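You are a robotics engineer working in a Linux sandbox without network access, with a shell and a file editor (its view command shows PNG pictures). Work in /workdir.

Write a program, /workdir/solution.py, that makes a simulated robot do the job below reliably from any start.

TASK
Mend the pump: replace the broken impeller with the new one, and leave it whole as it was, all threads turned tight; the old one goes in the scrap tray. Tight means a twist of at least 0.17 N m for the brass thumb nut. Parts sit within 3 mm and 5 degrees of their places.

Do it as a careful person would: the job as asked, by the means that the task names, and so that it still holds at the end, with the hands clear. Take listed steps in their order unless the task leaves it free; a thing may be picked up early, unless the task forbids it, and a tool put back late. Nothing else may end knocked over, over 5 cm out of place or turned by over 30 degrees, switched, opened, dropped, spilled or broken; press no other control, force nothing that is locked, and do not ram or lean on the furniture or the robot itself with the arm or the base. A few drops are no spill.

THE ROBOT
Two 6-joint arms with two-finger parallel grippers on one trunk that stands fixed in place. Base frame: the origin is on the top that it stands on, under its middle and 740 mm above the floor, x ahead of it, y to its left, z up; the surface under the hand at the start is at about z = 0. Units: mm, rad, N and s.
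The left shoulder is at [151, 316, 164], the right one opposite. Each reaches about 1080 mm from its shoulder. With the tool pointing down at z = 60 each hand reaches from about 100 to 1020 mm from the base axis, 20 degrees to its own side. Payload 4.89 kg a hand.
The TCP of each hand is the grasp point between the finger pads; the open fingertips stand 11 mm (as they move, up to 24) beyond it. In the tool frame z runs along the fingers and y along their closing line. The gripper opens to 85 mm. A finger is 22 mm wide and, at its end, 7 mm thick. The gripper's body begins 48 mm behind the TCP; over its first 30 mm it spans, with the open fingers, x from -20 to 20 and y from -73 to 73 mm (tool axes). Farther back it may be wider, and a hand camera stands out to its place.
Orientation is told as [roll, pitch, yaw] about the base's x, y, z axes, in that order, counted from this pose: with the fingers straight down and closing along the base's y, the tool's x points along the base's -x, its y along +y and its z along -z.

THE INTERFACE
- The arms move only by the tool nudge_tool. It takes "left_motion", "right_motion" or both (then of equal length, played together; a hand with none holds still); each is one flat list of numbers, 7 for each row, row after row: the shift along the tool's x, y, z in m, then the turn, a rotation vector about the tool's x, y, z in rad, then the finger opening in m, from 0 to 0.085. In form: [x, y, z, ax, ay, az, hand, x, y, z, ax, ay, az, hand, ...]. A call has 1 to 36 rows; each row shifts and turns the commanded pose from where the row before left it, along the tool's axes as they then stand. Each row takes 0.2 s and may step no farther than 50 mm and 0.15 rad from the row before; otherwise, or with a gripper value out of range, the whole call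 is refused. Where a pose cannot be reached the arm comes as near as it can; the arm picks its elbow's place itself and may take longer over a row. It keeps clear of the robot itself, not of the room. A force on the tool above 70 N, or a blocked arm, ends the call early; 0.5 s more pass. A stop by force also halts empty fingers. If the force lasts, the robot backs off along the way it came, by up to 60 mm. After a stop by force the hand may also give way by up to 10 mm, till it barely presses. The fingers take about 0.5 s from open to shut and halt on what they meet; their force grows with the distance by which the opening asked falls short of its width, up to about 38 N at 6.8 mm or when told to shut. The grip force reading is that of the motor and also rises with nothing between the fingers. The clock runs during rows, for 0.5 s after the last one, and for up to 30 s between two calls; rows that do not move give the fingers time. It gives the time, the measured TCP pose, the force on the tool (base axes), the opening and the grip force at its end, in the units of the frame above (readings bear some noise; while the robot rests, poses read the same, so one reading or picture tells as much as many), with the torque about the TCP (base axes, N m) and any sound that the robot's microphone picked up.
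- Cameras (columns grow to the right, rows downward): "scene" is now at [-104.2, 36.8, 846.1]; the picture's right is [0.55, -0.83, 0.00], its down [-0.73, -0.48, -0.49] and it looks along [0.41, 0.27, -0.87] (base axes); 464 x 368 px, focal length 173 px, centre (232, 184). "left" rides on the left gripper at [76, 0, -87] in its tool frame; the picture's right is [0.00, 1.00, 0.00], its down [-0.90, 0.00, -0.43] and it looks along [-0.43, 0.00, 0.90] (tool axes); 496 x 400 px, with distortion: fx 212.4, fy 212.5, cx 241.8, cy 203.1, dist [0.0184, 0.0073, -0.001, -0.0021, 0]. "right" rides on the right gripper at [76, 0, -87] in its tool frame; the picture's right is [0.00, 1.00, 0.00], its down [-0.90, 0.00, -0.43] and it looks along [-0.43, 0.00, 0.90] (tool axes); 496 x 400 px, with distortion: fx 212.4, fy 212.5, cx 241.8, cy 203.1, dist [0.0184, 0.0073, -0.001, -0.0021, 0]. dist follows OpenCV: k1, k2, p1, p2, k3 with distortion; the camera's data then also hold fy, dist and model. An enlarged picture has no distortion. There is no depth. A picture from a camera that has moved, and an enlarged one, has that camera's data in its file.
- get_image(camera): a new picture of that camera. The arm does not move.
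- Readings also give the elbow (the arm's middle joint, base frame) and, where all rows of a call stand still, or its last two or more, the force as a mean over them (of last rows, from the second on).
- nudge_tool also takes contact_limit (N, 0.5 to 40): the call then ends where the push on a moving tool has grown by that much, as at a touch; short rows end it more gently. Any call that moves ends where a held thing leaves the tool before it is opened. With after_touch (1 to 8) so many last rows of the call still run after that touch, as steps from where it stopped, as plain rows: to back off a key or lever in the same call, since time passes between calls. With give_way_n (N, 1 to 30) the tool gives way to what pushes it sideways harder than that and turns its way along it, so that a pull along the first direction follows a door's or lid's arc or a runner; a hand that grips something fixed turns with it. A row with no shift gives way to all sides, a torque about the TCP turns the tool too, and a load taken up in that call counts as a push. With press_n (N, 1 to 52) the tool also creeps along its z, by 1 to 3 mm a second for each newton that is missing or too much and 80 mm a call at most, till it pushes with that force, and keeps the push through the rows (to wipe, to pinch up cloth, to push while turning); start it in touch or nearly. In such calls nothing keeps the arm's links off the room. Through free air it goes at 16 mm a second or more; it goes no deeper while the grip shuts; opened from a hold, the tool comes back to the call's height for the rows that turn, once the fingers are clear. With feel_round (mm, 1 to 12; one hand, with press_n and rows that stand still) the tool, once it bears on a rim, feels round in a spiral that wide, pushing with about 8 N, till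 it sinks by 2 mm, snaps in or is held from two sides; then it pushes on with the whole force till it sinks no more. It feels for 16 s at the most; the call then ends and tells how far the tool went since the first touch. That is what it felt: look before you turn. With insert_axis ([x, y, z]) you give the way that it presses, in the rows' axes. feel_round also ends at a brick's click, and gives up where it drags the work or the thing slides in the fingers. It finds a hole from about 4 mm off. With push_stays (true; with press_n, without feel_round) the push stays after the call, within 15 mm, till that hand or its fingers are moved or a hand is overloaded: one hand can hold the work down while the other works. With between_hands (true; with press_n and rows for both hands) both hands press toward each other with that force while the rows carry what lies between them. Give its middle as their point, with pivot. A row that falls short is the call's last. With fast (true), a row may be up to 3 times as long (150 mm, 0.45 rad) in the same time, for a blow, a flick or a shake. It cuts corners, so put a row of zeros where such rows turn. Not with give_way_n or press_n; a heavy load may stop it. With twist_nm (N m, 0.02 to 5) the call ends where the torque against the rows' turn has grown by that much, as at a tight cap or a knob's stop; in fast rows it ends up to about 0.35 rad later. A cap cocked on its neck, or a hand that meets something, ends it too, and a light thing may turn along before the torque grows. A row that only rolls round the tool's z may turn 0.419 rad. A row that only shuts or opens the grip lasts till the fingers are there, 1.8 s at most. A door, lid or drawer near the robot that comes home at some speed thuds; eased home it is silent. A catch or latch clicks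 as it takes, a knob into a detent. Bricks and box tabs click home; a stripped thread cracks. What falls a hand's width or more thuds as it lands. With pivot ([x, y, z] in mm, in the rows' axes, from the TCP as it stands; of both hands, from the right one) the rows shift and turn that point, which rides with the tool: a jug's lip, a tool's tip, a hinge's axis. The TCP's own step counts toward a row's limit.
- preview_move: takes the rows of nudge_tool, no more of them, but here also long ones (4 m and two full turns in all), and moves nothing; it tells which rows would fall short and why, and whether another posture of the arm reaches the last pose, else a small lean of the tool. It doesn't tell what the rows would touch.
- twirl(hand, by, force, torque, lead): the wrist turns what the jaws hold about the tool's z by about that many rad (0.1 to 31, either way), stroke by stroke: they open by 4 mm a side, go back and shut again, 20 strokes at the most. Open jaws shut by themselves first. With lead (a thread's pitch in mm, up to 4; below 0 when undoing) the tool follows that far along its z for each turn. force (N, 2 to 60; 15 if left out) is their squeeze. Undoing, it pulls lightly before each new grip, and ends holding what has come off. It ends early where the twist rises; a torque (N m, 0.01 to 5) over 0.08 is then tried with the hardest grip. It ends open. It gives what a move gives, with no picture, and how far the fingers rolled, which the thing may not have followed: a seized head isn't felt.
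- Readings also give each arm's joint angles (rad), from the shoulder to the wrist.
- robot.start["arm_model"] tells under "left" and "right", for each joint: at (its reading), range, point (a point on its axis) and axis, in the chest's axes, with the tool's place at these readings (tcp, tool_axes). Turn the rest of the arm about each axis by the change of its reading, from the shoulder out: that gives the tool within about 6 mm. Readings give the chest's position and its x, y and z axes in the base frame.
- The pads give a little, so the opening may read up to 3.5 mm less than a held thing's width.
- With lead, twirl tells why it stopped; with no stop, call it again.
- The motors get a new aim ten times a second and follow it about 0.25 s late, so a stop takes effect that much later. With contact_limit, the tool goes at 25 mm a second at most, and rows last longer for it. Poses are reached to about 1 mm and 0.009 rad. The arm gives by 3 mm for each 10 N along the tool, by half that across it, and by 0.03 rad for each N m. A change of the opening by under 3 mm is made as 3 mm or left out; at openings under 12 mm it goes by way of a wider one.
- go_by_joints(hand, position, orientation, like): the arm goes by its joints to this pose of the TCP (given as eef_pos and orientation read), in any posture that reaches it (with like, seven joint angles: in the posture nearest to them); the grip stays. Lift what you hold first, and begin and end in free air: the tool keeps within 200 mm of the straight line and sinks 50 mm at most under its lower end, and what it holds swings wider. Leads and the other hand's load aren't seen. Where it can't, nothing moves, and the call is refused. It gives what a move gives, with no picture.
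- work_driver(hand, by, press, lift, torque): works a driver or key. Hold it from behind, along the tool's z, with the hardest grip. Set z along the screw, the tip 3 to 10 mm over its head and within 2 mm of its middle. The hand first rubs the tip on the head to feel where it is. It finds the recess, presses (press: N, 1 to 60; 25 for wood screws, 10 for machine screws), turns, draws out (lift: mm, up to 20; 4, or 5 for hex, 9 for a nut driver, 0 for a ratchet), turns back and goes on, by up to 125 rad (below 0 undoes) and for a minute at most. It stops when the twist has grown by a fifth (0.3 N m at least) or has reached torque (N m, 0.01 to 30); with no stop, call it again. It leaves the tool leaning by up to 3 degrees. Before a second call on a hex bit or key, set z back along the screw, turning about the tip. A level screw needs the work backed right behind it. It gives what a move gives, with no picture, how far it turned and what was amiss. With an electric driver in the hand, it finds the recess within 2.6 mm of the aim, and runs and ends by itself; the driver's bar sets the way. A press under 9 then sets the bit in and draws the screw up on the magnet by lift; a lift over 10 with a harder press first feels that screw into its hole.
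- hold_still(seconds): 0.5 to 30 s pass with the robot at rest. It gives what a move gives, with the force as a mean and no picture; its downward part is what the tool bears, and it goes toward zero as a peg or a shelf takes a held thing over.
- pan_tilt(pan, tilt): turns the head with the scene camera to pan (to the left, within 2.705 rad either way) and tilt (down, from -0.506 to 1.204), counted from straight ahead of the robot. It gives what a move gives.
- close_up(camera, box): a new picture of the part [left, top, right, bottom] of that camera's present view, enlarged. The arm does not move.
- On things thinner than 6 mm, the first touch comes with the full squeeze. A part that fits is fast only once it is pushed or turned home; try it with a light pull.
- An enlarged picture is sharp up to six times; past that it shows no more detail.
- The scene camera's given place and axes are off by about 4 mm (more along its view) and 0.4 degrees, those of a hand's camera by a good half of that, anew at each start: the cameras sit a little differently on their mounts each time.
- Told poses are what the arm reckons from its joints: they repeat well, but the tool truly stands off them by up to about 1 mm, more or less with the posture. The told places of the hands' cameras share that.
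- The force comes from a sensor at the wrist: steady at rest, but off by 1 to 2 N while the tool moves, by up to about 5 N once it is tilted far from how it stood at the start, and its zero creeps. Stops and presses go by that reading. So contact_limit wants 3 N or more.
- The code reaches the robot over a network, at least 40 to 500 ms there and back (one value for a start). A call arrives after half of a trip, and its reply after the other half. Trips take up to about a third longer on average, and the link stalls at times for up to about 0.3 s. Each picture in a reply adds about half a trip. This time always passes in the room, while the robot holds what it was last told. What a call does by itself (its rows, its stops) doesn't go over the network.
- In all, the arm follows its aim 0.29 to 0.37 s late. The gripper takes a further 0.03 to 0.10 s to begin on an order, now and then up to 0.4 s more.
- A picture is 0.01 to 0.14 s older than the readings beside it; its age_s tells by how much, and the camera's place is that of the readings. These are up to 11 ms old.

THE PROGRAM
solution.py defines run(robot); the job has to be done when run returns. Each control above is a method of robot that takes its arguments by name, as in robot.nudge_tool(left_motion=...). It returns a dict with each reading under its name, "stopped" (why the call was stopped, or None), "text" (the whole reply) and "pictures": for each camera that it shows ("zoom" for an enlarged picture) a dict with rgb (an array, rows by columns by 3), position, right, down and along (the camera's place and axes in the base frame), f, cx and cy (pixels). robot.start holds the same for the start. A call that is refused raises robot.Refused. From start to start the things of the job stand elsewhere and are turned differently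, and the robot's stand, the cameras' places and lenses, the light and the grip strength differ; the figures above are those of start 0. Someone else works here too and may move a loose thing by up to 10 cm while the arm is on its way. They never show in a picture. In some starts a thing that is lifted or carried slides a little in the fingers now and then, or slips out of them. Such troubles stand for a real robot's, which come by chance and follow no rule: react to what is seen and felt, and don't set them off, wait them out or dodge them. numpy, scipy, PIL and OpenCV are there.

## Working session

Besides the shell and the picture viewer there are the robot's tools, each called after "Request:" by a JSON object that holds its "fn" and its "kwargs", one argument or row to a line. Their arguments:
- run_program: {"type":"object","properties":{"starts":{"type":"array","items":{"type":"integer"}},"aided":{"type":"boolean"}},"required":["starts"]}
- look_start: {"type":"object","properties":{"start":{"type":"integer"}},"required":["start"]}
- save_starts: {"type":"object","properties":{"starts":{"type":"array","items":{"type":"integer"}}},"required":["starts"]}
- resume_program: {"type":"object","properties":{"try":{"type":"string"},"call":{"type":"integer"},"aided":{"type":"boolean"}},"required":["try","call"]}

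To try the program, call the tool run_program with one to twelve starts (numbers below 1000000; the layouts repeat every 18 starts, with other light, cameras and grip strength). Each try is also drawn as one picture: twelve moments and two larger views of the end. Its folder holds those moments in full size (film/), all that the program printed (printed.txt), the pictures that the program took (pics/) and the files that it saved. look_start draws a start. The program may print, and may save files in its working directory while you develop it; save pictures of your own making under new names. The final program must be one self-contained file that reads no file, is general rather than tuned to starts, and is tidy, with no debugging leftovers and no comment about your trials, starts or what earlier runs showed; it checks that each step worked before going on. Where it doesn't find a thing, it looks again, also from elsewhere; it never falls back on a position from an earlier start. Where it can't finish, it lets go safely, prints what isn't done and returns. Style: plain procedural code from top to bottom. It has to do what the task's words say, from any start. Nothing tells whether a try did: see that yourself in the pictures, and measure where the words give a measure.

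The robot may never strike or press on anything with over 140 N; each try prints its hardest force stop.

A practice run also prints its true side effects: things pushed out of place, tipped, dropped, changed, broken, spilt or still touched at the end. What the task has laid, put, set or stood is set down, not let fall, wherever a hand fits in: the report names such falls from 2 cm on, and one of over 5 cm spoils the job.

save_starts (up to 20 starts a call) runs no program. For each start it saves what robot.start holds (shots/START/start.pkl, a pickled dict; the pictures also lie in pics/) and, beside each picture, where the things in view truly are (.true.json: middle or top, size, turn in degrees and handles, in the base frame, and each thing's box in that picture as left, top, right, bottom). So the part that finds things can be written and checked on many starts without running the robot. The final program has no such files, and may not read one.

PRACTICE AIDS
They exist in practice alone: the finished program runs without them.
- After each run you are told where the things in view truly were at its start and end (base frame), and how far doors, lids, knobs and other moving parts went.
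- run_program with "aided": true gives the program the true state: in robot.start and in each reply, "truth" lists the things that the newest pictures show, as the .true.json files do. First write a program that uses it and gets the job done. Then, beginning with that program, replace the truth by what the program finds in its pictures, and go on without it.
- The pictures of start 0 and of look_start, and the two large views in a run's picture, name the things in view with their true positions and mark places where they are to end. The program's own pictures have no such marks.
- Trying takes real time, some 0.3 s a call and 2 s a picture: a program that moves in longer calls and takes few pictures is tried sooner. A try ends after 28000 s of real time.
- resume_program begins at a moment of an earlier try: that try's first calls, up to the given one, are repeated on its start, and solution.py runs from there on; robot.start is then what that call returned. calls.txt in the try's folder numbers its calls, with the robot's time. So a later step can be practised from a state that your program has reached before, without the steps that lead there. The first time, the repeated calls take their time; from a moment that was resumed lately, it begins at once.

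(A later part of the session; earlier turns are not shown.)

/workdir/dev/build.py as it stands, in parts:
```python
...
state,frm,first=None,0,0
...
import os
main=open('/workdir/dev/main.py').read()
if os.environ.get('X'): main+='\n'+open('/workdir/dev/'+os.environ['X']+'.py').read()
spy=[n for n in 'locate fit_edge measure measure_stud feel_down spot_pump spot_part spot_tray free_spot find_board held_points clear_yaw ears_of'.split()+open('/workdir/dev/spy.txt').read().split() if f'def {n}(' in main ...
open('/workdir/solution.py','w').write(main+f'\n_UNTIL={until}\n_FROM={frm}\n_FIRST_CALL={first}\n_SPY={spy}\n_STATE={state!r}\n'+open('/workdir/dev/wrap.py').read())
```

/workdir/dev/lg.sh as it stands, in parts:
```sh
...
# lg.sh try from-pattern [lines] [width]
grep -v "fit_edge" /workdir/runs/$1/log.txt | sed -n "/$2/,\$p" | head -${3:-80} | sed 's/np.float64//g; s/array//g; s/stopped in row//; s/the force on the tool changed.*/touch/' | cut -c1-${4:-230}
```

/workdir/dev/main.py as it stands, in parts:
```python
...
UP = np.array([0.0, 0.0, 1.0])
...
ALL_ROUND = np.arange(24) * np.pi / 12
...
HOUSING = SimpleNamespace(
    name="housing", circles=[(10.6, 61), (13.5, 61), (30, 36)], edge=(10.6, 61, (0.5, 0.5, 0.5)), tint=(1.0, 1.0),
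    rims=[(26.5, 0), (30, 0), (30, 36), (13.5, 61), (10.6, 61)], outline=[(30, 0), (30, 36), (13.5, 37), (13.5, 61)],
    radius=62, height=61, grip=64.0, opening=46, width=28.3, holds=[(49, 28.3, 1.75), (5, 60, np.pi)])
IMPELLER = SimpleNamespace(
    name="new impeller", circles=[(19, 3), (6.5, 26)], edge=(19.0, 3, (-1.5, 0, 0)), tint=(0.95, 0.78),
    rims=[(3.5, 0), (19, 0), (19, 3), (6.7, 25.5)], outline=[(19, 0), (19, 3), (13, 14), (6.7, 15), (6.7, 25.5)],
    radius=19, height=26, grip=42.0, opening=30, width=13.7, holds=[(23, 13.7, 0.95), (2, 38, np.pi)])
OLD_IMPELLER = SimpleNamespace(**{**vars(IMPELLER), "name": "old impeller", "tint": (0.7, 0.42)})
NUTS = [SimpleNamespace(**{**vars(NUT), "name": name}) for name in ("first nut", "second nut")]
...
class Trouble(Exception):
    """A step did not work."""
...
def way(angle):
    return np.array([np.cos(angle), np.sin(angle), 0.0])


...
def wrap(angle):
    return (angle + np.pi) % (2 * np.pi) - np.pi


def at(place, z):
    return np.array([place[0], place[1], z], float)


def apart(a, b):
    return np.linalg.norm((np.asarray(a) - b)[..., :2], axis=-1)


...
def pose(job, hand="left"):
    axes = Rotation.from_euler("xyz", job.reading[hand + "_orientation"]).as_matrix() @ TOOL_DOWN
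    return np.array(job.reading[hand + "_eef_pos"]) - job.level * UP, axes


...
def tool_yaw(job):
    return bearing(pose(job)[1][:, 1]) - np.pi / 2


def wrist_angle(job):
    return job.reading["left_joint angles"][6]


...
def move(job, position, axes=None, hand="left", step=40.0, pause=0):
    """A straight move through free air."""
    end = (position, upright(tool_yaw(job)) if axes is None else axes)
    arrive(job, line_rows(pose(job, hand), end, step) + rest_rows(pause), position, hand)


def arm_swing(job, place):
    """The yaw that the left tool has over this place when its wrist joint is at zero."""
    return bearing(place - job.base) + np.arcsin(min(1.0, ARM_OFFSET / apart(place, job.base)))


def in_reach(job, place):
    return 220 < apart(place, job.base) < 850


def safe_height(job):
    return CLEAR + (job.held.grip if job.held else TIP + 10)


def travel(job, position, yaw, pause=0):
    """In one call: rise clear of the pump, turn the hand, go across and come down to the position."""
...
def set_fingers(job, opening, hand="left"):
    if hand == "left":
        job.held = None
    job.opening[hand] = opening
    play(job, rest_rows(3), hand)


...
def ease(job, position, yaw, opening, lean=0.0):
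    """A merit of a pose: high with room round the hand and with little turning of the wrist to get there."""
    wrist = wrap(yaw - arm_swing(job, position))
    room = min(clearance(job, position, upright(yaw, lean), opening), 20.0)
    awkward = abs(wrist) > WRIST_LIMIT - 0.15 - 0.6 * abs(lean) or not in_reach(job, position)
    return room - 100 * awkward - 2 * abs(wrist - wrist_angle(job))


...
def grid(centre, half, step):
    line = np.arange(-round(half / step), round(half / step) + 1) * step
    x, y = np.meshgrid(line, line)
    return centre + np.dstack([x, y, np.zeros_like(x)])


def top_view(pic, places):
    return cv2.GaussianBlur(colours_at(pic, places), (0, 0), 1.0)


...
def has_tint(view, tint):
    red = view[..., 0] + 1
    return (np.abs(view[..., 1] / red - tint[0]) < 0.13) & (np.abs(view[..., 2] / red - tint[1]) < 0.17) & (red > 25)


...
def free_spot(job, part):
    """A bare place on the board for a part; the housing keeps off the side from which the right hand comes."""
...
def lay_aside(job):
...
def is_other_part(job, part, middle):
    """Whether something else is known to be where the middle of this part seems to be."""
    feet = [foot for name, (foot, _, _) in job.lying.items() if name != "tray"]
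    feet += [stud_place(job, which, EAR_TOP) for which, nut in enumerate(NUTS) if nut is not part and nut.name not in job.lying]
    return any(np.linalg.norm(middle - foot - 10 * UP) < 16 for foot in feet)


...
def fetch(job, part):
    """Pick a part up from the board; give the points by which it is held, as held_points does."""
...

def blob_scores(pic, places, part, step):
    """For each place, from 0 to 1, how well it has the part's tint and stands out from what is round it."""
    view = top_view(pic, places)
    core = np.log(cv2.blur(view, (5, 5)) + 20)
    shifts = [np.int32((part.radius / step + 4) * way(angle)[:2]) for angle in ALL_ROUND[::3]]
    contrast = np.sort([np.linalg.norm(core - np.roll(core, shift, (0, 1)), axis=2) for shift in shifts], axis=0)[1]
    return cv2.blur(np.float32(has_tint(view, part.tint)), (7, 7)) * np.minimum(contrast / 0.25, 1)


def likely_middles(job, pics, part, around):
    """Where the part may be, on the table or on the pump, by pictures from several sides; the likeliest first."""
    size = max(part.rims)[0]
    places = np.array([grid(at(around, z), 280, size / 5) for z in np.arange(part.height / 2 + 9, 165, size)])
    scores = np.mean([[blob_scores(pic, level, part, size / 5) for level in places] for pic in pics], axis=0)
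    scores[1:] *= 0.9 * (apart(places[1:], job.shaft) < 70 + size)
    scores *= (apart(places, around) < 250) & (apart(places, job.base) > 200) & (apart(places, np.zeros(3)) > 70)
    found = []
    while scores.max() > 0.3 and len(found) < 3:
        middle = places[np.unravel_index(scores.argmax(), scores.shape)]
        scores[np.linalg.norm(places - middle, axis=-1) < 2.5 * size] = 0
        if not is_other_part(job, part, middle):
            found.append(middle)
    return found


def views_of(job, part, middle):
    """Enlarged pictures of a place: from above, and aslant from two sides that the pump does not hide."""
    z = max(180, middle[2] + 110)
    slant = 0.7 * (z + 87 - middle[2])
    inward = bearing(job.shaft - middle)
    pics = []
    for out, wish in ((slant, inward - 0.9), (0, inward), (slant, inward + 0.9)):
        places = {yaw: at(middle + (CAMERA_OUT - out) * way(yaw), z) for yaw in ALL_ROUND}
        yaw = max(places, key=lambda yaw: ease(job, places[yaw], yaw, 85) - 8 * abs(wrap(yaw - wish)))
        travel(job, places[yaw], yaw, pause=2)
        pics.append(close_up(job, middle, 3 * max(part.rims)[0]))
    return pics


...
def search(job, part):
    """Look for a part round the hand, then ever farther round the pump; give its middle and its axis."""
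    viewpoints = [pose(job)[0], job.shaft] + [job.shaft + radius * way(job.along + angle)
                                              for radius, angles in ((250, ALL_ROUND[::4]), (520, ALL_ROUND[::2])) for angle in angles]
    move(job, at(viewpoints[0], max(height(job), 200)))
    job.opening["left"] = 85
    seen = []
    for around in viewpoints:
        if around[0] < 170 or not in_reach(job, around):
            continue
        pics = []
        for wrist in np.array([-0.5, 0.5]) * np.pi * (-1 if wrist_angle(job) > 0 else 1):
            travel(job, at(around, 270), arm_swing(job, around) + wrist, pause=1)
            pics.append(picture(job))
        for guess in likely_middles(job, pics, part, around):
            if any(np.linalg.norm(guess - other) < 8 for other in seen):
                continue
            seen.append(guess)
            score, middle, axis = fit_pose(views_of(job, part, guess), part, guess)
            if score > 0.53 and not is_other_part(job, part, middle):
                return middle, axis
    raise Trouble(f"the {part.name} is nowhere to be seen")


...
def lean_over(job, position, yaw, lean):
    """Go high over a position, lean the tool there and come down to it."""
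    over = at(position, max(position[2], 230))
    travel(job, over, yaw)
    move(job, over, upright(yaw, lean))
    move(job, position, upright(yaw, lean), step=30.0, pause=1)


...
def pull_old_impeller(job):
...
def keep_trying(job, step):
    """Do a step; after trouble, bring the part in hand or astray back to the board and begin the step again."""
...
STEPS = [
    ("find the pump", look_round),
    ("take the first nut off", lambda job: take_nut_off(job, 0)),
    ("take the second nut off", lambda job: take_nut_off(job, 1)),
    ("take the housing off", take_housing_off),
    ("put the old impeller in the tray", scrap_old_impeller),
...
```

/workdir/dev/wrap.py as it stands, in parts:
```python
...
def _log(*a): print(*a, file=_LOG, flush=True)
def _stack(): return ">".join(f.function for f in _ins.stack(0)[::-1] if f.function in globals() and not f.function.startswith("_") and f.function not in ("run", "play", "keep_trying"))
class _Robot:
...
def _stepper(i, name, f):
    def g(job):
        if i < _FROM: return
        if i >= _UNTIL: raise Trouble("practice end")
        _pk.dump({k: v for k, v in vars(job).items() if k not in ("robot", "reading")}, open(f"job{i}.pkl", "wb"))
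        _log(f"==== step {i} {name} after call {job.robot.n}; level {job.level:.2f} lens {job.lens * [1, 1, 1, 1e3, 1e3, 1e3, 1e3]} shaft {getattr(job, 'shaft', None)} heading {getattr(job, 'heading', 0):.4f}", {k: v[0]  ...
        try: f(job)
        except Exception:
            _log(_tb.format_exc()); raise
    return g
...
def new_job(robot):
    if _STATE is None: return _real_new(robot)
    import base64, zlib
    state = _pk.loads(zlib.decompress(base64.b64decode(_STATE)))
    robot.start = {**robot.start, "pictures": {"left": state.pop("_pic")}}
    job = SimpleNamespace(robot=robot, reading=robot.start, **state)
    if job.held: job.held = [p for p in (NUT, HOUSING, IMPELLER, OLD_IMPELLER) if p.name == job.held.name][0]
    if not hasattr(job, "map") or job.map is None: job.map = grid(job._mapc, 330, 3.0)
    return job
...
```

View /tmp/m.png

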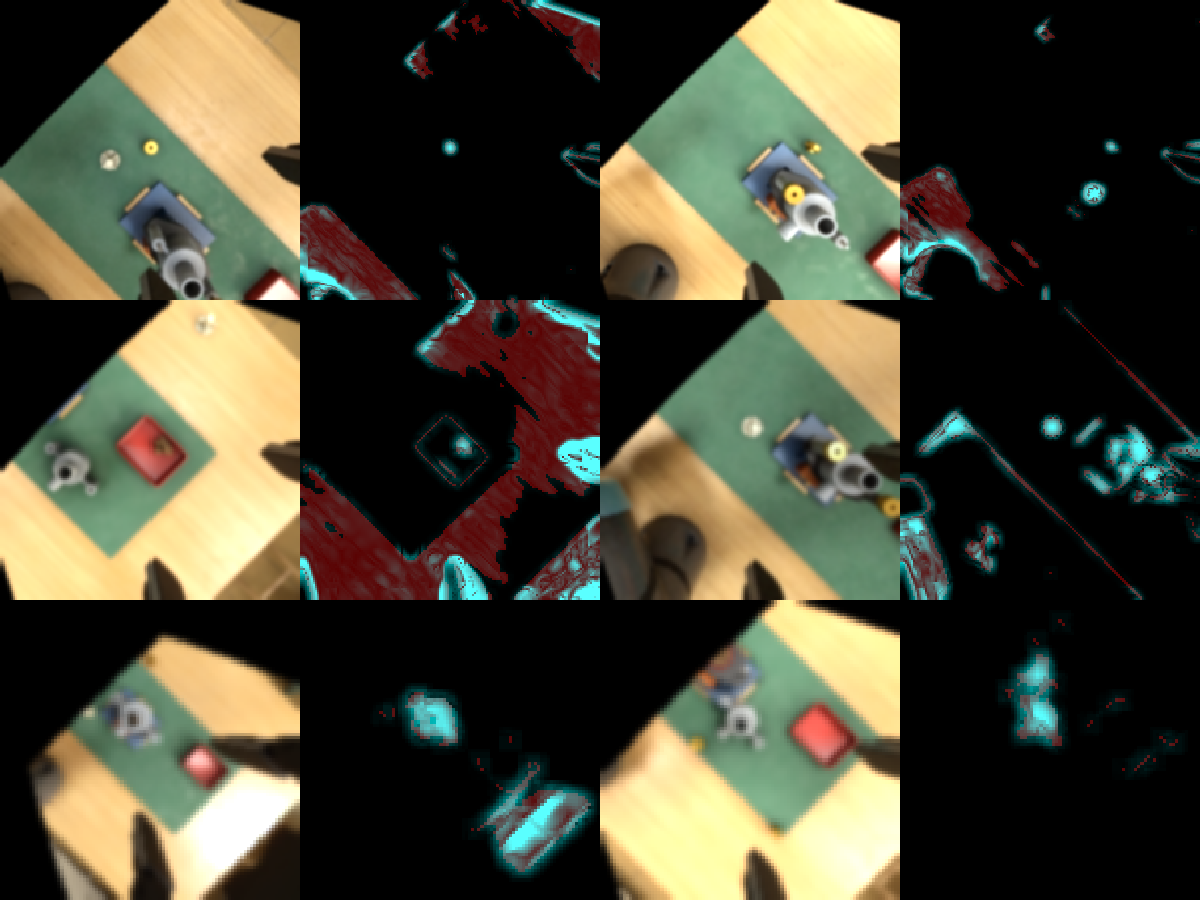

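```bash
cd /workdir; cat > dev/ed.py <<'E'
"""helpers for editing main.py"""
s=open('/workdir/dev/main.py').read()
def rep(a,b,n=1):
    global s
    assert s.count(a)==n,(s.count(a),a)
    s=s.replace(a,b)
def block(start,end,new):
    global s
    i=s.index(start); j=s.index(end,i) if end else len(s)
    s=s[:i]+new+s[j:]
def save():
    compile(s,'main','exec'); open('/workdir/dev/main.py','w').write(s)
E
cat > /tmp/e.py <<'E'
import sys; sys.path.insert(0,'/workdir/dev'); from ed import *
block('def blob_scores','def views_of','''def blob_scores(pic, places, part, step):
    """For each place, from 0 to 1, how well it has the part's tint and stands out from what is round it."""
    view = top_view(pic, places)
    tinted = cv2.blur(np.float32(has_tint(view, part.tint)), (7, 7))
    shade = np.log(cv2.blur(view, (5, 5)) + 20)
    shifts = [np.int32((part.radius / step + 4) * way(angle)[:2]) for angle in ALL_ROUND[::3]]
    contrast = np.sort([np.linalg.norm(shade - np.roll(shade, shift, (0, 1)), axis=2) for shift in shifts], axis=0)[1]
    alike = np.mean([np.roll(tinted, shift, (0, 1)) for shift in shifts], axis=0)
    return tinted * np.minimum(contrast / 0.3, 1) * (1 - alike / 2)


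def likely_middles(job, pics, part, around):
    """Where the part may be, on the table or on the pump, by most of three pictures; the likeliest first."""
    size = max(part.rims)[0]
    places = np.array([grid(at(around, z), 300, size / 5) for z in np.arange(part.height / 2 + 9, 165, 0.7 * size)])
    scores = np.sort([[blob_scores(pic, level, part, size / 5) for level in places] for pic in pics], axis=0)
    scores = 0.3 * scores[0] + 0.7 * scores[1]
    scores[2:] *= apart(places[2:], job.shaft) < 70 + size
    scores *= (apart(places, job.base) > 200) & (apart(places, np.zeros(3)) > 70)
    found = []
    while scores.max() > 0.3 and len(found) < 3:
        middle = places[np.unravel_index(scores.argmax(), scores.shape)]
        scores[np.linalg.norm(places - middle, axis=-1) < 3 * size] = 0
        if not is_other_part(job, part, middle):
            found.append(middle)
    return found


''')
rep('''        for wrist in np.array([-0.5, 0.5]) * np.pi * (-1 if wrist_angle(job) > 0 else 1):
            travel(job, at(around, 270), arm_swing(job, around) + wrist, pause=1)
''','''        for yaw in arm_swing(job, around) + np.array([-2.1, 0, 2.1]) * (-1 if wrist_angle(job) > 0 else 1):
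            travel(job, at(around - 50 * way(yaw), 270), yaw, pause=1)
''')
rep('''        if around[0] < 170 or not in_reach(job, around):
''','''        if around[0] < 200 or not in_reach(job, around):
''')
rep('''            score, middle, axis = fit_pose(views_of(job, part, guess), part, guess)
''','''            views = views_of(job, part, guess)
            score, middle, axis = fit_pose(views, part, fit_pose(views, part, guess)[1])
''')
save()
E
python3 /tmp/e.py
cat > dev/throw.py <<'E'
# practice: let parts fall anyhow, then recover them
import pickle as _p2
_rng = None
_DATA = []
def _small(pic): return {**pic, "rgb": np.uint8(np.clip(pic["rgb"], 0, 255))}
_lm, _fp = likely_middles, fit_pose
def likely_middles(job, pics, part, around):
    out = _lm(job, pics, part, around)
    _DATA.append(dict(tag="over", part=part.name, pics=[_small(p) for p in pics], around=around, shaft=job.shaft, heading=job.heading, lying=dict(job.lying), true=dict(job.robot.seen)))
    _p2.dump(_DATA, open("search.pkl", "wb")); _fp.job = job
    return out
def fit_pose(pics, part, guess):
    out = _fp(pics, part, guess)
    if not _DATA or _DATA[-1].get("id") != id(pics):
        _DATA.append(dict(tag="zoom", id=id(pics), part=part.name, pics=[_small(p) for p in pics], guess=guess, true=dict(_fp.job.robot.seen)))
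        _p2.dump(_DATA, open("search.pkl", "wb"))
    return out
def _let_fall(job, mode):
    global _rng
    if _rng is None: _rng = np.random.default_rng(int(abs(job.lens[0]) * 1e6) + _SEED)
    part = job.held
    if mode == "any": mode = _rng.choice(["pump", "lean", "lean"])
    if mode == "pump":
        place = job.shaft + _rng.uniform(-60, 60) * way(job.along) + _rng.uniform(-35, 35) * way(job.along + np.pi / 2)
        travel(job, at(place, safe_height(job)), tool_yaw(job))
    else:
        place = free_spot(job, part) + at(_rng.uniform(-15, 15, 2), 0)
        yaw = max(ALL_ROUND, key=lambda yaw: ease(job, at(place, 90), yaw, 50, -1.2) + _rng.uniform(0, 10))
        lean_over(job, at(place, part.radius + _rng.uniform(50, 90)), yaw, _rng.uniform(-1.35, -1.0))
    set_fingers(job, part.opening + 10)
    job.astray = part
    _log("THROWN", part.name, mode)
    move(job, pose(job)[0] + 40 * UP, pose(job)[1], pause=4)
def _throw(part, mode="any"):
    def step(job):
        keep_trying(job, lambda job: fetch(job, part))
        _let_fall(job, mode)
        _outer(job, lambda job: None)
        _log("RECOVERED", part.name)
    return ("throw " + part.name, step)
def _old(job):
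    pull_old_impeller(job); lay_aside(job)
_outer = keep_trying
_SEED = 0
STEPS[:] = STEPS[:2] + [_throw(NUTS[0]), _throw(IMPELLER)] + STEPS[2:4] + [_throw(HOUSING), ("old", _old), _throw(OLD_IMPELLER), _throw(NUTS[1], "lean"), STEPS[4]]
E
echo "likely_middles fit_pose plan_grip search" > dev/spy.txt
sed -i 's/for p in (NUT, HOUSING, IMPELLER, OLD_IMPELLER)/for p in (*NUTS, HOUSING, IMPELLER, OLD_IMPELLER)/' dev/wrap.py
python3 - <<'E'
s=open('/workdir/dev/wrap.py').read()
s=s.replace('''        except Exception:
            _log(_tb.format_exc()); raise''','''        except Trouble: raise
        except Exception:
            _log(_tb.format_exc()); raise''')
s=s.replace('''def _stack()''','''_print = print
def print(*a, **k):
    if k: return _print(*a, **k)
    _print(*a); _print("PRINT", *a, file=_LOG, flush=True)
def _stack()''')
s=s.replace('if i >= _UNTIL: raise Trouble("practice end")','if i >= _UNTIL: return')
open('/workdir/dev/wrap.py','w').write(s)
E
X=throw python3 dev/build.py; python3 -c "
import os; os.chdir('/tmp'); exec(open('/workdir/solution.py').read())"
```

```text
(no output)
```

Request:
{"fn": "run_program", "kwargs": {
  "starts": [0,1,2,3,4,5,7,8,9,17],
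  "aided": true
}}

```text
start 0: the program ran to its end; ended at 748 s after 378 calls; force stops 0; side effects: none; picture: runs/022_start0/film.png
truly, at the start (base frame, mm): pump housing middle [343.0, 241.0, 105.0], turned -135.0 degrees; new impeller middle [239.0, 102.0, 24.0], turned 151.0 degrees; brass thumb nut middle [388.0, 268.0, 116.0], turned -135.0 degrees; brass thumb nut middle [315.0, 195.0, 116.0], turned -135.0 degrees; pump scrap top [562.0, 371.0, 15.0], turned -135.0 degrees; drain pump motor middle [350.0, 230.0, 65.0], turned -135.0 degrees; green work board middle [343.0, 237.0, 9.0], turned -135.0 degrees; scrap tray middle [562.0, 371.0, 22.0], turned -135.0 degrees
truly, at the end (base frame, mm): pump housing middle [343.0, 241.0, 105.0], turned -135.0 degrees; new impeller middle [59.0, 149.0, 24.0], turned 33.0 degrees; brass thumb nut middle [314.0, 83.0, 20.0], turned -74.0 degrees; brass thumb nut middle [315.0, 195.0, 116.0], turned -135.0 degrees; pump scrap top [562.0, 371.0, 15.0], turned -135.0 degrees; drain pump motor middle [350.0, 230.0, 65.0], turned -135.0 degrees; green work board middle [343.0, 237.0, 9.0], turned -135.0 degrees; yellow t-shirt middle [-162.0, -115.0, 26.0], its own corners (two of the hem, then the upper outer ends) [[-155.0, -133.0, 1.0], [-138.0, -68.0, 1.0], [-127.0, -27.0, 5.0], [-166.0, -214.0, 1.0]], the middle of its top edge [-81.0, -34.0, 1.0], 24% lying open
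Trying again: the fingers missed the new impeller.
Trying again: the left hand did not get to [ 59. 151.  82.].
Trying again: the left hand did not get to [ 59. 151.  82.].
Trying again: the left hand did not get to [ 59. 151.  82.].
Trying again: the fingers missed the new impeller.
Trying again: the fingers missed the new impeller.
Trying again: the left hand did not get to [ 58. 151.  82.].
Trying again: the fingers missed the new impeller.
Trying again: the left hand did not get to [ 59. 151.  82.].
Trying again: the fingers missed the new impeller.
Trying again: the fingers missed the new impeller.
Trying again: the left hand did not get to [ 59. 151.  82.].
Trying again: the left hand did not get to [ 59. 151.  82.].
Trying again: the fingers missed the new impeller.
Stopped: the fingers missed the new impeller. Not done: throw new impeller, take the second nut off, take the housing off, throw housing, old, throw old impeller, throw second nut, put the old impeller in the tray.

start 1: the program ran to its end; ended at 803 s after 395 calls; force stops 0; side effects: pump motor is still touched; picture: runs/022_start1/film.png
truly, at the start (base frame, mm): pump housing middle [343.0, 241.0, 105.0], turned -135.0 degrees; new impeller middle [465.0, 212.0, 24.0], turned -156.0 degrees; brass thumb nut middle [388.0, 268.0, 116.0], turned -135.0 degrees; brass thumb nut middle [315.0, 195.0, 116.0], turned -135.0 degrees; pump scrap top [562.0, 371.0, 15.0], turned -135.0 degrees; drain pump motor middle [350.0, 230.0, 65.0], turned -135.0 degrees; green work board middle [343.0, 237.0, 9.0], turned -135.0 degrees; scrap tray middle [562.0, 371.0, 22.0], turned -135.0 degrees
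truly, at the end (base frame, mm): pump housing middle [402.0, 401.0, 42.0], turned -66.0 degrees; new impeller middle [309.0, 84.0, 24.0], turned 103.0 degrees; brass thumb nut middle [247.0, 128.0, 20.0], turned -124.0 degrees; brass thumb nut middle [179.0, 144.0, 20.0], turned -13.0 degrees; broken impeller middle [230.0, 53.0, 24.0], turned -165.0 degrees; pump scrap top [562.0, 371.0, 15.0], turned -135.0 degrees; drain pump motor middle [350.0, 230.0, 65.0], turned -135.0 degrees; green work board middle [343.0, 237.0, 9.0], turned -135.0 degrees; scrap tray middle [562.0, 371.0, 22.0], turned -135.0 degrees
Trying again: the housing does not come free.
Trying again: the housing does not come free.
Trying again: the right hand did not get to [314. 194. 105.].
Trying again: the fingers missed the old impeller.
Trying again: the right hand did not get to [314. 194. 105.].
Trying again: the fingers missed the old impeller.
Trying again: the right hand did not get to [314. 194. 105.].
Trying again: the fingers missed the old impeller.
Trying again: the right hand did not get to [314. 194. 105.].
Stopped: the fingers missed the old impeller. Not done: old, throw old impeller, throw second nut, put the old impeller in the tray.
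The hands are not clear: the right hand did not get to [314. 194. 105.].

start 2: the program ran to its end; ended at 759 s after 350 calls; force stops 0; side effects: pump motor is still touched; picture: runs/022_start2/film.png
truly, at the start (base frame, mm): pump housing middle [343.0, 241.0, 105.0], turned -135.0 degrees; new impeller middle [235.0, 21.0, 24.0], turned -75.0 degrees; brass thumb nut middle [388.0, 268.0, 116.0], turned -135.0 degrees; brass thumb nut middle [315.0, 195.0, 116.0], turned -135.0 degrees; pump scrap top [562.0, 371.0, 15.0], turned -135.0 degrees; drain pump motor middle [350.0, 230.0, 65.0], turned -135.0 degrees; green work board middle [343.0, 237.0, 9.0], turned -135.0 degrees; scrap tray middle [562.0, 371.0, 22.0], turned -135.0 degrees
truly, at the end (base frame, mm): pump housing middle [409.0, 410.0, 42.0], turned -152.0 degrees; new impeller middle [308.0, 80.0, 24.0], turned -127.0 degrees; brass thumb nut middle [248.0, 111.0, 20.0], turned -180.0 degrees; brass thumb nut middle [180.0, 143.0, 20.0], turned -15.0 degrees; broken impeller middle [168.0, 65.0, 24.0], turned -180.0 degrees; pump scrap top [562.0, 372.0, 15.0], turned -135.0 degrees; drain pump motor middle [350.0, 230.0, 65.0], turned -135.0 degrees; green work board middle [343.0, 237.0, 9.0], turned -135.0 degrees; scrap tray middle [562.0, 372.0, 22.0], turned -135.0 degrees
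Trying again: the left hand did not get to [238. 138.  56.].
Trying again: the right hand did not get to [314. 193. 105.].
Trying again: the fingers missed the old impeller.
Trying again: the right hand did not get to [314. 193. 105.].
Trying again: the fingers missed the old impeller.
Trying again: the right hand did not get to [315. 193. 105.].
Trying again: the fingers missed the old impeller.
Trying again: the right hand did not get to [314. 193. 105.].
Stopped: the fingers missed the old impeller. Not done: old, throw old impeller, throw second nut, put the old impeller in the tray.
The hands are not clear: the right hand did not get to [314. 193. 105.].

start 3: the program ran to its end; ended at 620 s after 329 calls; force stops 0; side effects: none; picture: runs/022_start3/film.png
truly, at the start (base frame, mm): pump housing middle [343.0, 311.0, 105.0], turned -135.0 degrees; new impeller middle [223.0, 200.0, 24.0], turned 57.0 degrees; brass thumb nut middle [388.0, 339.0, 116.0], turned -135.0 degrees; brass thumb nut middle [315.0, 266.0, 116.0], turned -135.0 degrees; pump scrap top [562.0, 442.0, 15.0], turned -135.0 degrees; drain pump motor middle [350.0, 301.0, 65.0], turned -135.0 degrees; scrap tray middle [562.0, 442.0, 22.0], turned -135.0 degrees; green work board middle [343.0, 308.0, 9.0], turned -135.0 degrees
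truly, at the end (base frame, mm): pump housing middle [343.0, 311.0, 105.0], turned -135.0 degrees; new impeller middle [194.0, 282.0, 24.0], turned 62.0 degrees; brass thumb nut middle [289.0, 164.0, 20.0], turned -39.0 degrees; brass thumb nut middle [315.0, 266.0, 116.0], turned -135.0 degrees; pump scrap top [562.0, 442.0, 15.0], turned -135.0 degrees; drain pump motor middle [350.0, 301.0, 65.0], turned -135.0 degrees; green work board middle [343.0, 308.0, 9.0], turned -135.0 degrees
Trying again: the first nut does not meet the board.
Trying again: the left hand did not get to [193. 283. 108.].
Trying again: the left hand did not get to [193. 283.  88.].
Trying again: the left hand did not get to [193. 283.  88.].
Trying again: the left hand did not get to [193. 283.  88.].
Trying again: the left hand did not get to [193. 283.  89.].
Trying again: the left hand did not get to [193. 283.  88.].
Trying again: the left hand did not get to [193. 283.  88.].
Trying again: the left hand did not get to [193. 283.  88.].
Trying again: the left hand did not get to [193. 283.  89.].
Trying again: the left hand did not get to [194. 283.  89.].
Trying again: the left hand did not get to [194. 283.  88.].
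Trying again: the left hand did not get to [193. 283.  88.].
Trying again: the left hand did not get to [195. 283.  89.].
Trying again: the left hand did not get to [193. 283.  89.].
Stopped: the left hand did not get to [193. 283.  88.]. Not done: throw new impeller, take the second nut off, take the housing off, throw housing, old, throw old impeller, throw second nut, put the old impeller in the tray.

start 4: the program ran to its end; ended at 719 s after 335 calls; force stops 0; side effects: none; picture: runs/022_start4/film.png
truly, at the start (base frame, mm): pump housing middle [343.0, 241.0, 105.0], turned -135.0 degrees; new impeller middle [383.0, 99.0, 24.0], turned 24.0 degrees; brass thumb nut middle [388.0, 268.0, 116.0], turned -135.0 degrees; brass thumb nut middle [315.0, 195.0, 116.0], turned -135.0 degrees; pump scrap top [562.0, 371.0, 15.0], turned -135.0 degrees; drain pump motor middle [350.0, 230.0, 65.0], turned -135.0 degrees; scrap tray middle [562.0, 371.0, 22.0], turned -135.0 degrees; green work board middle [343.0, 237.0, 9.0], turned -135.0 degrees
truly, at the end (base frame, mm): pump housing middle [406.0, 406.0, 42.0], turned -129.0 degrees; new impeller middle [305.0, 81.0, 24.0], turned -43.0 degrees; brass thumb nut middle [248.0, 132.0, 20.0], turned -167.0 degrees; brass thumb nut middle [179.0, 143.0, 20.0], turned -17.0 degrees; broken impeller middle [221.0, 56.0, 24.0], turned -166.0 degrees; pump scrap top [562.0, 371.0, 15.0], turned -135.0 degrees; drain pump motor middle [350.0, 230.0, 65.0], turned -135.0 degrees; green work board middle [343.0, 237.0, 9.0], turned -135.0 degrees; scrap tray middle [562.0, 371.0, 22.0], turned -135.0 degrees
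Trying again: the left hand did not get to [241. 135.  62.].
Trying again: the right hand did not get to [314. 194. 105.].
Trying again: the right hand did not get to [314. 194. 105.].
Trying again: the fingers missed the old impeller.
Trying again: the right hand did not get to [314. 193. 105.].
Trying again: the fingers missed the old impeller.
Trying again: the right hand did not get to [314. 194. 105.].
Trying again: the fingers missed the old impeller.
Stopped: the right hand did not get to [314. 194. 105.]. Not done: old, throw old impeller, throw second nut, put the old impeller in the tray.

start 5: the program ran to its end; ended at 1007 s after 463 calls; force stops 0; side effects: none; picture: runs/022_start5/film.png
truly, at the start (base frame, mm): pump housing middle [343.0, 241.0, 105.0], turned -135.0 degrees; new impeller middle [294.0, 102.0, 24.0], turned 145.0 degrees; brass thumb nut middle [388.0, 268.0, 116.0], turned -135.0 degrees; brass thumb nut middle [315.0, 195.0, 116.0], turned -135.0 degrees; pump scrap top [562.0, 371.0, 15.0], turned -135.0 degrees; drain pump motor middle [350.0, 230.0, 65.0], turned -135.0 degrees; green work board middle [343.0, 237.0, 9.0], turned -135.0 degrees; scrap tray middle [562.0, 371.0, 22.0], turned -135.0 degrees
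truly, at the end (base frame, mm): pump housing middle [384.0, 330.0, 34.0], turned 39.0 degrees; new impeller middle [214.0, 74.0, 24.0], turned -156.0 degrees; brass thumb nut middle [228.0, 147.0, 20.0], turned 91.0 degrees; brass thumb nut middle [161.0, 135.0, 20.0], turned -15.0 degrees; broken impeller middle [350.0, 230.0, 87.0], turned -135.0 degrees; pump scrap top [562.0, 371.0, 15.0], turned -135.0 degrees; drain pump motor middle [350.0, 230.0, 65.0], turned -135.0 degrees; green work board middle [343.0, 237.0, 9.0], turned -135.0 degrees; scrap tray middle [562.0, 371.0, 22.0], turned -135.0 degrees
Trying again: the fingers missed the housing.
Trying again: the left hand did not get to [543. 122. 200.].
Trying again: the fingers missed the housing.
Trying again: something is in the way of the grip on the housing.
Trying again: something is in the way of the grip on the housing.
Trying again: the left hand did not get to [391. 326. 103.].
Trying again: the left hand did not get to [391. 326. 200.].
Trying again: something is in the way of the grip on the housing.
Trying again: something is in the way of the grip on the housing.
Trying again: the fingers missed the housing.
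Trying again: the left hand did not get to [384. 332. 200.].
Trying again: something is in the way of the grip on the housing.
Trying again: something is in the way of the grip on the housing.
Trying again: something is in the way of the grip on the housing.
Stopped: something is in the way of the grip on the housing. Not done: throw housing, old, throw old impeller, throw second nut, put the old impeller in the tray.

start 7: the program ran to its end; ended at 937 s after 468 calls; force stops 0; side effects: none; picture: runs/022_start7/film.png
truly, at the start (base frame, mm): pump housing middle [343.0, 241.0, 105.0], turned -135.0 degrees; new impeller middle [277.0, 25.0, 24.0], turned -170.0 degrees; brass thumb nut middle [388.0, 268.0, 116.0], turned -135.0 degrees; brass thumb nut middle [315.0, 195.0, 116.0], turned -135.0 degrees; pump scrap top [562.0, 371.0, 15.0], turned -135.0 degrees; drain pump motor middle [350.0, 230.0, 65.0], turned -135.0 degrees; green work board middle [343.0, 237.0, 9.0], turned -135.0 degrees; scrap tray middle [562.0, 371.0, 22.0], turned -135.0 degrees
truly, at the end (base frame, mm): pump housing middle [183.0, 360.0, 41.0], turned -125.0 degrees; new impeller middle [170.0, 146.0, 24.0], turned 154.0 degrees; brass thumb nut middle [248.0, 134.0, 20.0], turned -129.0 degrees; brass thumb nut middle [324.0, 90.0, 20.0], turned 1.0 degrees; broken impeller middle [351.0, 236.0, 87.0], turned -135.0 degrees; pump scrap top [563.0, 375.0, 15.0], turned -135.0 degrees; drain pump motor middle [351.0, 236.0, 65.0], turned -135.0 degrees; green work board middle [344.0, 242.0, 9.0], turned -135.0 degrees; scrap tray middle [563.0, 375.0, 22.0], turned -135.0 degrees
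Trying again: the fingers missed the new impeller.
Trying again: the fingers missed the housing.
Trying again: the fingers missed the housing.
Trying again: the housing does not come free.
Trying again: the left hand did not get to [320. 193. 200.].
Trying again: the fingers missed the housing.
Trying again: the fingers missed the housing.
Trying again: the left hand did not get to [319. 200. 200.].
Trying again: the fingers missed the housing.
Trying again: the fingers missed the housing.
Trying again: the fingers missed the housing.
Trying again: the fingers missed the housing.
Trying again: the housing does not come free.
Trying again: the left hand did not get to [316. 191. 200.].
Trying again: the fingers missed the housing.
Stopped: the fingers missed the housing. Not done: throw housing, old, throw old impeller, throw second nut, put the old impeller in the tray.
The hands are not clear: the left hand did not get to [316. 203. 300.].

start 8: the program ran to its end; ended at 819 s after 368 calls; force stops 0; side effects: none; picture: runs/022_start8/film.png
truly, at the start (base frame, mm): pump housing middle [343.0, 241.0, 105.0], turned -135.0 degrees; new impeller middle [240.0, 113.0, 24.0], turned -172.0 degrees; brass thumb nut middle [388.0, 268.0, 116.0], turned -135.0 degrees; brass thumb nut middle [315.0, 195.0, 116.0], turned -135.0 degrees; pump scrap top [562.0, 371.0, 15.0], turned -135.0 degrees; scrap tray middle [562.0, 371.0, 22.0], turned -135.0 degrees; drain pump motor middle [350.0, 230.0, 65.0], turned -135.0 degrees; green work board middle [343.0, 237.0, 9.0], turned -135.0 degrees
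truly, at the end (base frame, mm): pump housing middle [410.0, 410.0, 42.0], turned -152.0 degrees; new impeller middle [162.0, 136.0, 24.0], turned 112.0 degrees; brass thumb nut middle [315.0, 86.0, 20.0], turned -7.0 degrees; brass thumb nut middle [264.0, 37.0, 20.0], turned -26.0 degrees; broken impeller middle [179.0, 53.0, 24.0], turned 168.0 degrees; pump scrap top [562.0, 371.0, 15.0], turned -135.0 degrees; drain pump motor middle [350.0, 230.0, 65.0], turned -135.0 degrees; green work board middle [343.0, 237.0, 9.0], turned -135.0 degrees; scrap tray middle [562.0, 371.0, 22.0], turned -135.0 degrees
Trying again: the fingers missed the new impeller.
Trying again: the left hand did not get to [377. 257. 136.].
Trying again: the left hand did not get to [376. 256. 200.].
Trying again: the right hand did not get to [314. 194. 105.].
Trying again: the fingers missed the old impeller.
Trying again: the right hand did not get to [314. 194. 105.].
Trying again: the fingers missed the old impeller.
Trying again: the right hand did not get to [314. 194. 105.].
Trying again: the right hand did not get to [314. 194. 105.].
Trying again: the fingers missed the old impeller.
Stopped: the right hand did not get to [314. 194. 105.]. Not done: old, throw old impeller, throw second nut, put the old impeller in the tray.
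The hands are not clear: the right hand did not get to [314. 194. 105.].

start 9: the program ran to its end; ended at 645 s after 311 calls; force stops 0; side effects: none; picture: runs/022_start9/film.png
truly, at the start (base frame, mm): pump housing middle [343.0, 311.0, 105.0], turned -135.0 degrees; new impeller middle [281.0, 95.0, 24.0], turned -116.0 degrees; brass thumb nut middle [388.0, 339.0, 116.0], turned -135.0 degrees; brass thumb nut middle [315.0, 266.0, 116.0], turned -135.0 degrees; pump scrap top [562.0, 442.0, 15.0], turned -135.0 degrees; scrap tray middle [562.0, 442.0, 22.0], turned -135.0 degrees; drain pump motor middle [350.0, 301.0, 65.0], turned -135.0 degrees; green work board middle [343.0, 308.0, 9.0], turned -135.0 degrees
truly, at the end (base frame, mm): pump housing middle [343.0, 311.0, 105.0], turned -135.0 degrees; new impeller middle [281.0, 95.0, 24.0], turned -116.0 degrees; brass thumb nut middle [212.0, 224.0, 22.0], turned -131.0 degrees; brass thumb nut middle [316.0, 266.0, 116.0], turned -135.0 degrees; broken impeller middle [350.0, 301.0, 87.0], turned -135.0 degrees; drain pump motor middle [350.0, 301.0, 65.0], turned -135.0 degrees; green work board middle [343.0, 308.0, 9.0], turned -135.0 degrees
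Trying again: the left hand did not get to [209. 229.  78.].
Trying again: the left hand did not get to [209. 228.  77.].
Trying again: the left hand did not get to [209. 229.  78.].
Trying again: the left hand did not get to [209. 229.  78.].
Trying again: the left hand did not get to [208. 228.  79.].
Trying again: the left hand did not get to [209. 228.  78.].
Trying again: the left hand did not get to [209. 228.  78.].
Trying again: the left hand did not get to [208. 228.  78.].
Trying again: the left hand did not get to [209. 228.  78.].
Trying again: the left hand did not get to [209. 229.  78.].
Trying again: the left hand did not get to [209. 229.  78.].
Trying again: the left hand did not get to [209. 228.  78.].
Trying again: the left hand did not get to [209. 228.  78.].
Trying again: the left hand did not get to [209. 228.  78.].
Stopped: the left hand did not get to [209. 228.  78.]. Not done: throw first nut, throw new impeller, take the second nut off, take the housing off, throw housing, old, throw old impeller, throw second nut, put the old impeller in the tray.

start 17: the program ran to its end; ended at 672 s after 309 calls; force stops 0; side effects: none; picture: runs/022_start17/film.png
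truly, at the start (base frame, mm): pump housing middle [307.0, 276.0, 105.0], turned -135.0 degrees; new impeller middle [234.0, 159.0, 24.0], turned 138.0 degrees; brass thumb nut middle [353.0, 303.0, 116.0], turned -135.0 degrees; brass thumb nut middle [280.0, 231.0, 116.0], turned -135.0 degrees; pump scrap top [527.0, 407.0, 15.0], turned -135.0 degrees; scrap tray middle [527.0, 407.0, 22.0], turned -135.0 degrees; drain pump motor middle [315.0, 265.0, 65.0], turned -135.0 degrees
truly, at the end (base frame, mm): pump housing middle [308.0, 276.0, 105.0], turned -135.0 degrees; new impeller middle [234.0, 159.0, 24.0], turned 138.0 degrees; brass thumb nut middle [183.0, 214.0, 24.0], turned -103.0 degrees; brass thumb nut middle [280.0, 231.0, 116.0], turned -135.0 degrees; drain pump motor middle [315.0, 265.0, 65.0], turned -135.0 degrees; green work board middle [308.0, 272.0, 9.0], turned -135.0 degrees
Trying again: the left hand did not get to [174. 216.  75.].
Trying again: the left hand did not get to [174. 216.  75.].
Trying again: the left hand did not get to [174. 216.  75.].
Trying again: the left hand did not get to [174. 216.  75.].
Trying again: the left hand did not get to [174. 216.  75.].
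Trying again: the left hand did not get to [174. 217.  75.].
Trying again: the left hand did not get to [174. 216.  75.].
Trying again: the left hand did not get to [174. 216.  75.].
Trying again: the left hand did not get to [173. 216.  76.].
Trying again: the left hand did not get to [174. 216.  75.].
Trying again: the left hand did not get to [174. 216.  75.].
Trying again: the left hand did not get to [174. 216.  74.].
Trying again: the left hand did not get to [174. 216.  75.].
Trying again: the left hand did not get to [174. 216.  75.].
Stopped: the left hand did not get to [174. 216.  75.]. Not done: throw first nut, throw new impeller, take the second nut off, take the housing off, throw housing, old, throw old impeller, throw second nut, put the old impeller in the tray.
```

```bash
cd /workdir; cat > dev/rs.sh <<'E'
#!/bin/bash
# rs.sh TRY [max lines]: the story of the recoveries in a try
python3 - "$@" <<'P'
import sys,re
L=open(f'/workdir/runs/{sys.argv[1]}/log.txt').read().split('\n'); n=int(sys.argv[2]) if len(sys.argv)>2 else 60
skip=int(sys.argv[3]) if len(sys.argv)>3 else 0
last={}; out=[]; part=None; call=''
N={'first nut':'brass thumb nut','second nut':'brass thumb nut','housing':'pump housing','old impeller':'broken impeller','new impeller':'new impeller'}
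rnd=lambda s: re.sub(r'\s+',' ',re.sub(r'(-?\d+\.\d\d)\d+',r'\1',s.replace('np.float64','').replace('np.float32','').replace('array','')))
for l in L:
    m=re.match(r'\s+TRUE (.*?) (\[.*)',l)
    if m: last[m[1]]=m[2].replace('.0','')
    if l.startswith('#'): call=l.split()[0]
    if l.startswith(('THROWN','RECOVERED','PRINT')): out.append(call+' '+l[:110])
    m=re.match(r'\s+= (search|plan_grip) \[.(.*?).\] (.*)',l)
    if m: out.append(f'{call}  {m[1]} {rnd(m[3])[:150]}'+(f'  TRUE {last.get(N[m[2]])}' if m[1]=='search' else ''))
print('\n'.join(out[skip:skip+n]))
P
E
chmod +x dev/rs.sh; for s in 0 3 9 17; do echo == $s; dev/rs.sh 022_start$s 11; done
```

```text
== 0
#70 THROWN first nut lean
#84  search (([284.28, 94.78, 19.4 ]), ([0.02, 0.05, 1. ]))  TRUE [((285, 94, 20), -82, 0), ((315, 195, 116), -135, 0)]
#84  plan_grip namespace(merit=(15.08), position=([284.35, 94.95, 41.5 ]), yaw=(6.13), lean=(0.0), after=(0.01), left=(0.0), width=24.5)
#96 RECOVERED first nut
#112 THROWN new impeller lean
#126  search (([ 58.81, 150.75, 24.94]), ([-0.75, 0.35, -0.56]))  TRUE [((59, 149, 24), 33, 123)]
#126  plan_grip namespace(merit=(-5.80), position=([ 58.65, 150.82, 47.19]), yaw=(5.84), lean=(0.52), after=(-1.04), left=(0.59), width=38)
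#132 PRINT Trying again: the fingers missed the new impeller.
#145  search (([ 58.81, 150.75, 24.94]), ([-0.75, 0.35, -0.56]))  TRUE [((59, 149, 24), 33, 123)]
#145  plan_grip namespace(merit=(-5.82), position=([ 58.65, 150.82, 47.19]), yaw=(5.84), lean=(0.52), after=(-1.04), left=(0.59), width=38)
#148 PRINT Trying again: the left hand did not get to [ 59. 151.  82.].
== 3
#73 THROWN first nut lean
#87  search (([260.58, 181.86, 24.43]), ([ 0.96, -0.28, 0.07]))  TRUE [((261, 181, 24), -105, 90), ((315, 266, 116), -135, 0)]
#87  plan_grip namespace(merit=(3.88), position=([278.89, 176.51, 34.89]), yaw=(-0.28), lean=(-1.04), after=(0.45), left=(0.0), width=24.5)
#97 PRINT Trying again: the first nut does not meet the board.
#101 RECOVERED first nut
#104 PRINT Trying again: the left hand did not get to [193. 283. 108.].
#117  search (([193.36, 282.96, 24.59]), ([0., 0., 1.]))  TRUE [((194, 282, 24), 62, 0)]
#117  plan_grip namespace(merit=(-80.09), position=([193.36, 282.96, 53.19]), yaw=(1.57), lean=(0.0), after=(0.0), left=(0.0), width=13.7)
#120 PRINT Trying again: the left hand did not get to [193. 283.  88.].
#133  search (([193.36, 282.96, 24.59]), ([0., 0., 1.]))  TRUE [((194, 282, 24), 62, 0)]
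#133  plan_grip namespace(merit=(-80.10), position=([193.36, 282.96, 53.19]), yaw=(1.57), lean=(0.0), after=(0.0), left=(0.0), width=13.7)
== 9
#69 THROWN first nut lean
#83  search (([212.34, 224.06, 21.69]), ([-0.35, 0.54, 0.77]))  TRUE [((212, 224, 22), -131, 45), ((316, 266, 116), -135, 0)]
#83  plan_grip namespace(merit=(14.90), position=([209.37, 228.67, 42.69]), yaw=(2.14), lean=(-0.17), after=(0.52), left=(0.00), width=24.5)
#86 PRINT Trying again: the left hand did not get to [209. 229.  78.].
#99  search (([212.64, 223.78, 21.69]), ([-0.5 , 0.55, 0.67]))  TRUE [((212, 224, 22), -131, 45), ((316, 266, 116), -135, 0)]
#99  plan_grip namespace(merit=(10.91), position=([208.73, 228.08, 42.37]), yaw=(2.30), lean=(-0.17), after=(0.52), left=(0.13), width=24.5)
#102 PRINT Trying again: the left hand did not get to [209. 228.  77.].
#115  search (([212.68, 224.06, 21.69]), ([-0.42, 0.55, 0.72]))  TRUE [((212, 224, 22), -131, 45), ((316, 266, 116), -135, 0)]
#115  plan_grip namespace(merit=(12.82), position=([209.24, 228.55, 42.53]), yaw=(2.22), lean=(-0.17), after=(0.52), left=(0.06), width=24.5)
#118 PRINT Trying again: the left hand did not get to [209. 229.  78.].
#131  search (([212.8 , 224.02, 22.53]), ([-0.42, 0.55, 0.72]))  TRUE [((212, 224, 22), -131, 45), ((316, 266, 116), -135, 0)]
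== 17
#67 THROWN first nut pump
#81  search (([183.3 , 213.4 , 22.76]), ([-0.97, 0.24, 0.05]))  TRUE [((183, 214, 24), -103, 90), ((280, 231, 116), -135, 0)]
#81  plan_grip namespace(merit=(3.25), position=([173.73, 215.77, 40.39]), yaw=(6.04), lean=(0.34), after=(-1.04), left=(0.12), width=24.5)
#84 PRINT Trying again: the left hand did not get to [174. 216.  75.].
#97  search (([183.58, 213.88, 22.76]), ([-0.97, 0.24, 0.05]))  TRUE [((183, 214, 24), -103, 90), ((280, 231, 116), -135, 0)]
#97  plan_grip namespace(merit=(2.84), position=([174.01, 216.25, 40.39]), yaw=(6.04), lean=(0.34), after=(-1.04), left=(0.12), width=24.5)
#100 PRINT Trying again: the left hand did not get to [174. 216.  75.].
#113  search (([183.58, 214.72, 22.76]), ([-0.99, 0.16, 0. ]))  TRUE [((183, 214, 24), -103, 90), ((280, 231, 116), -135, 0)]
#113  plan_grip namespace(merit=(3.11), position=([173.84, 216.3 , 40.24]), yaw=(6.12), lean=(0.34), after=(-1.04), left=(0.17), width=24.5)
#116 PRINT Trying again: the left hand did not get to [174. 216.  75.].
#129  search (([183.58, 213.94, 22.76]), ([-0.97, 0.24, 0.05]))  TRUE [((183, 214, 24), -103, 90), ((280, 231, 116), -135, 0)]
```

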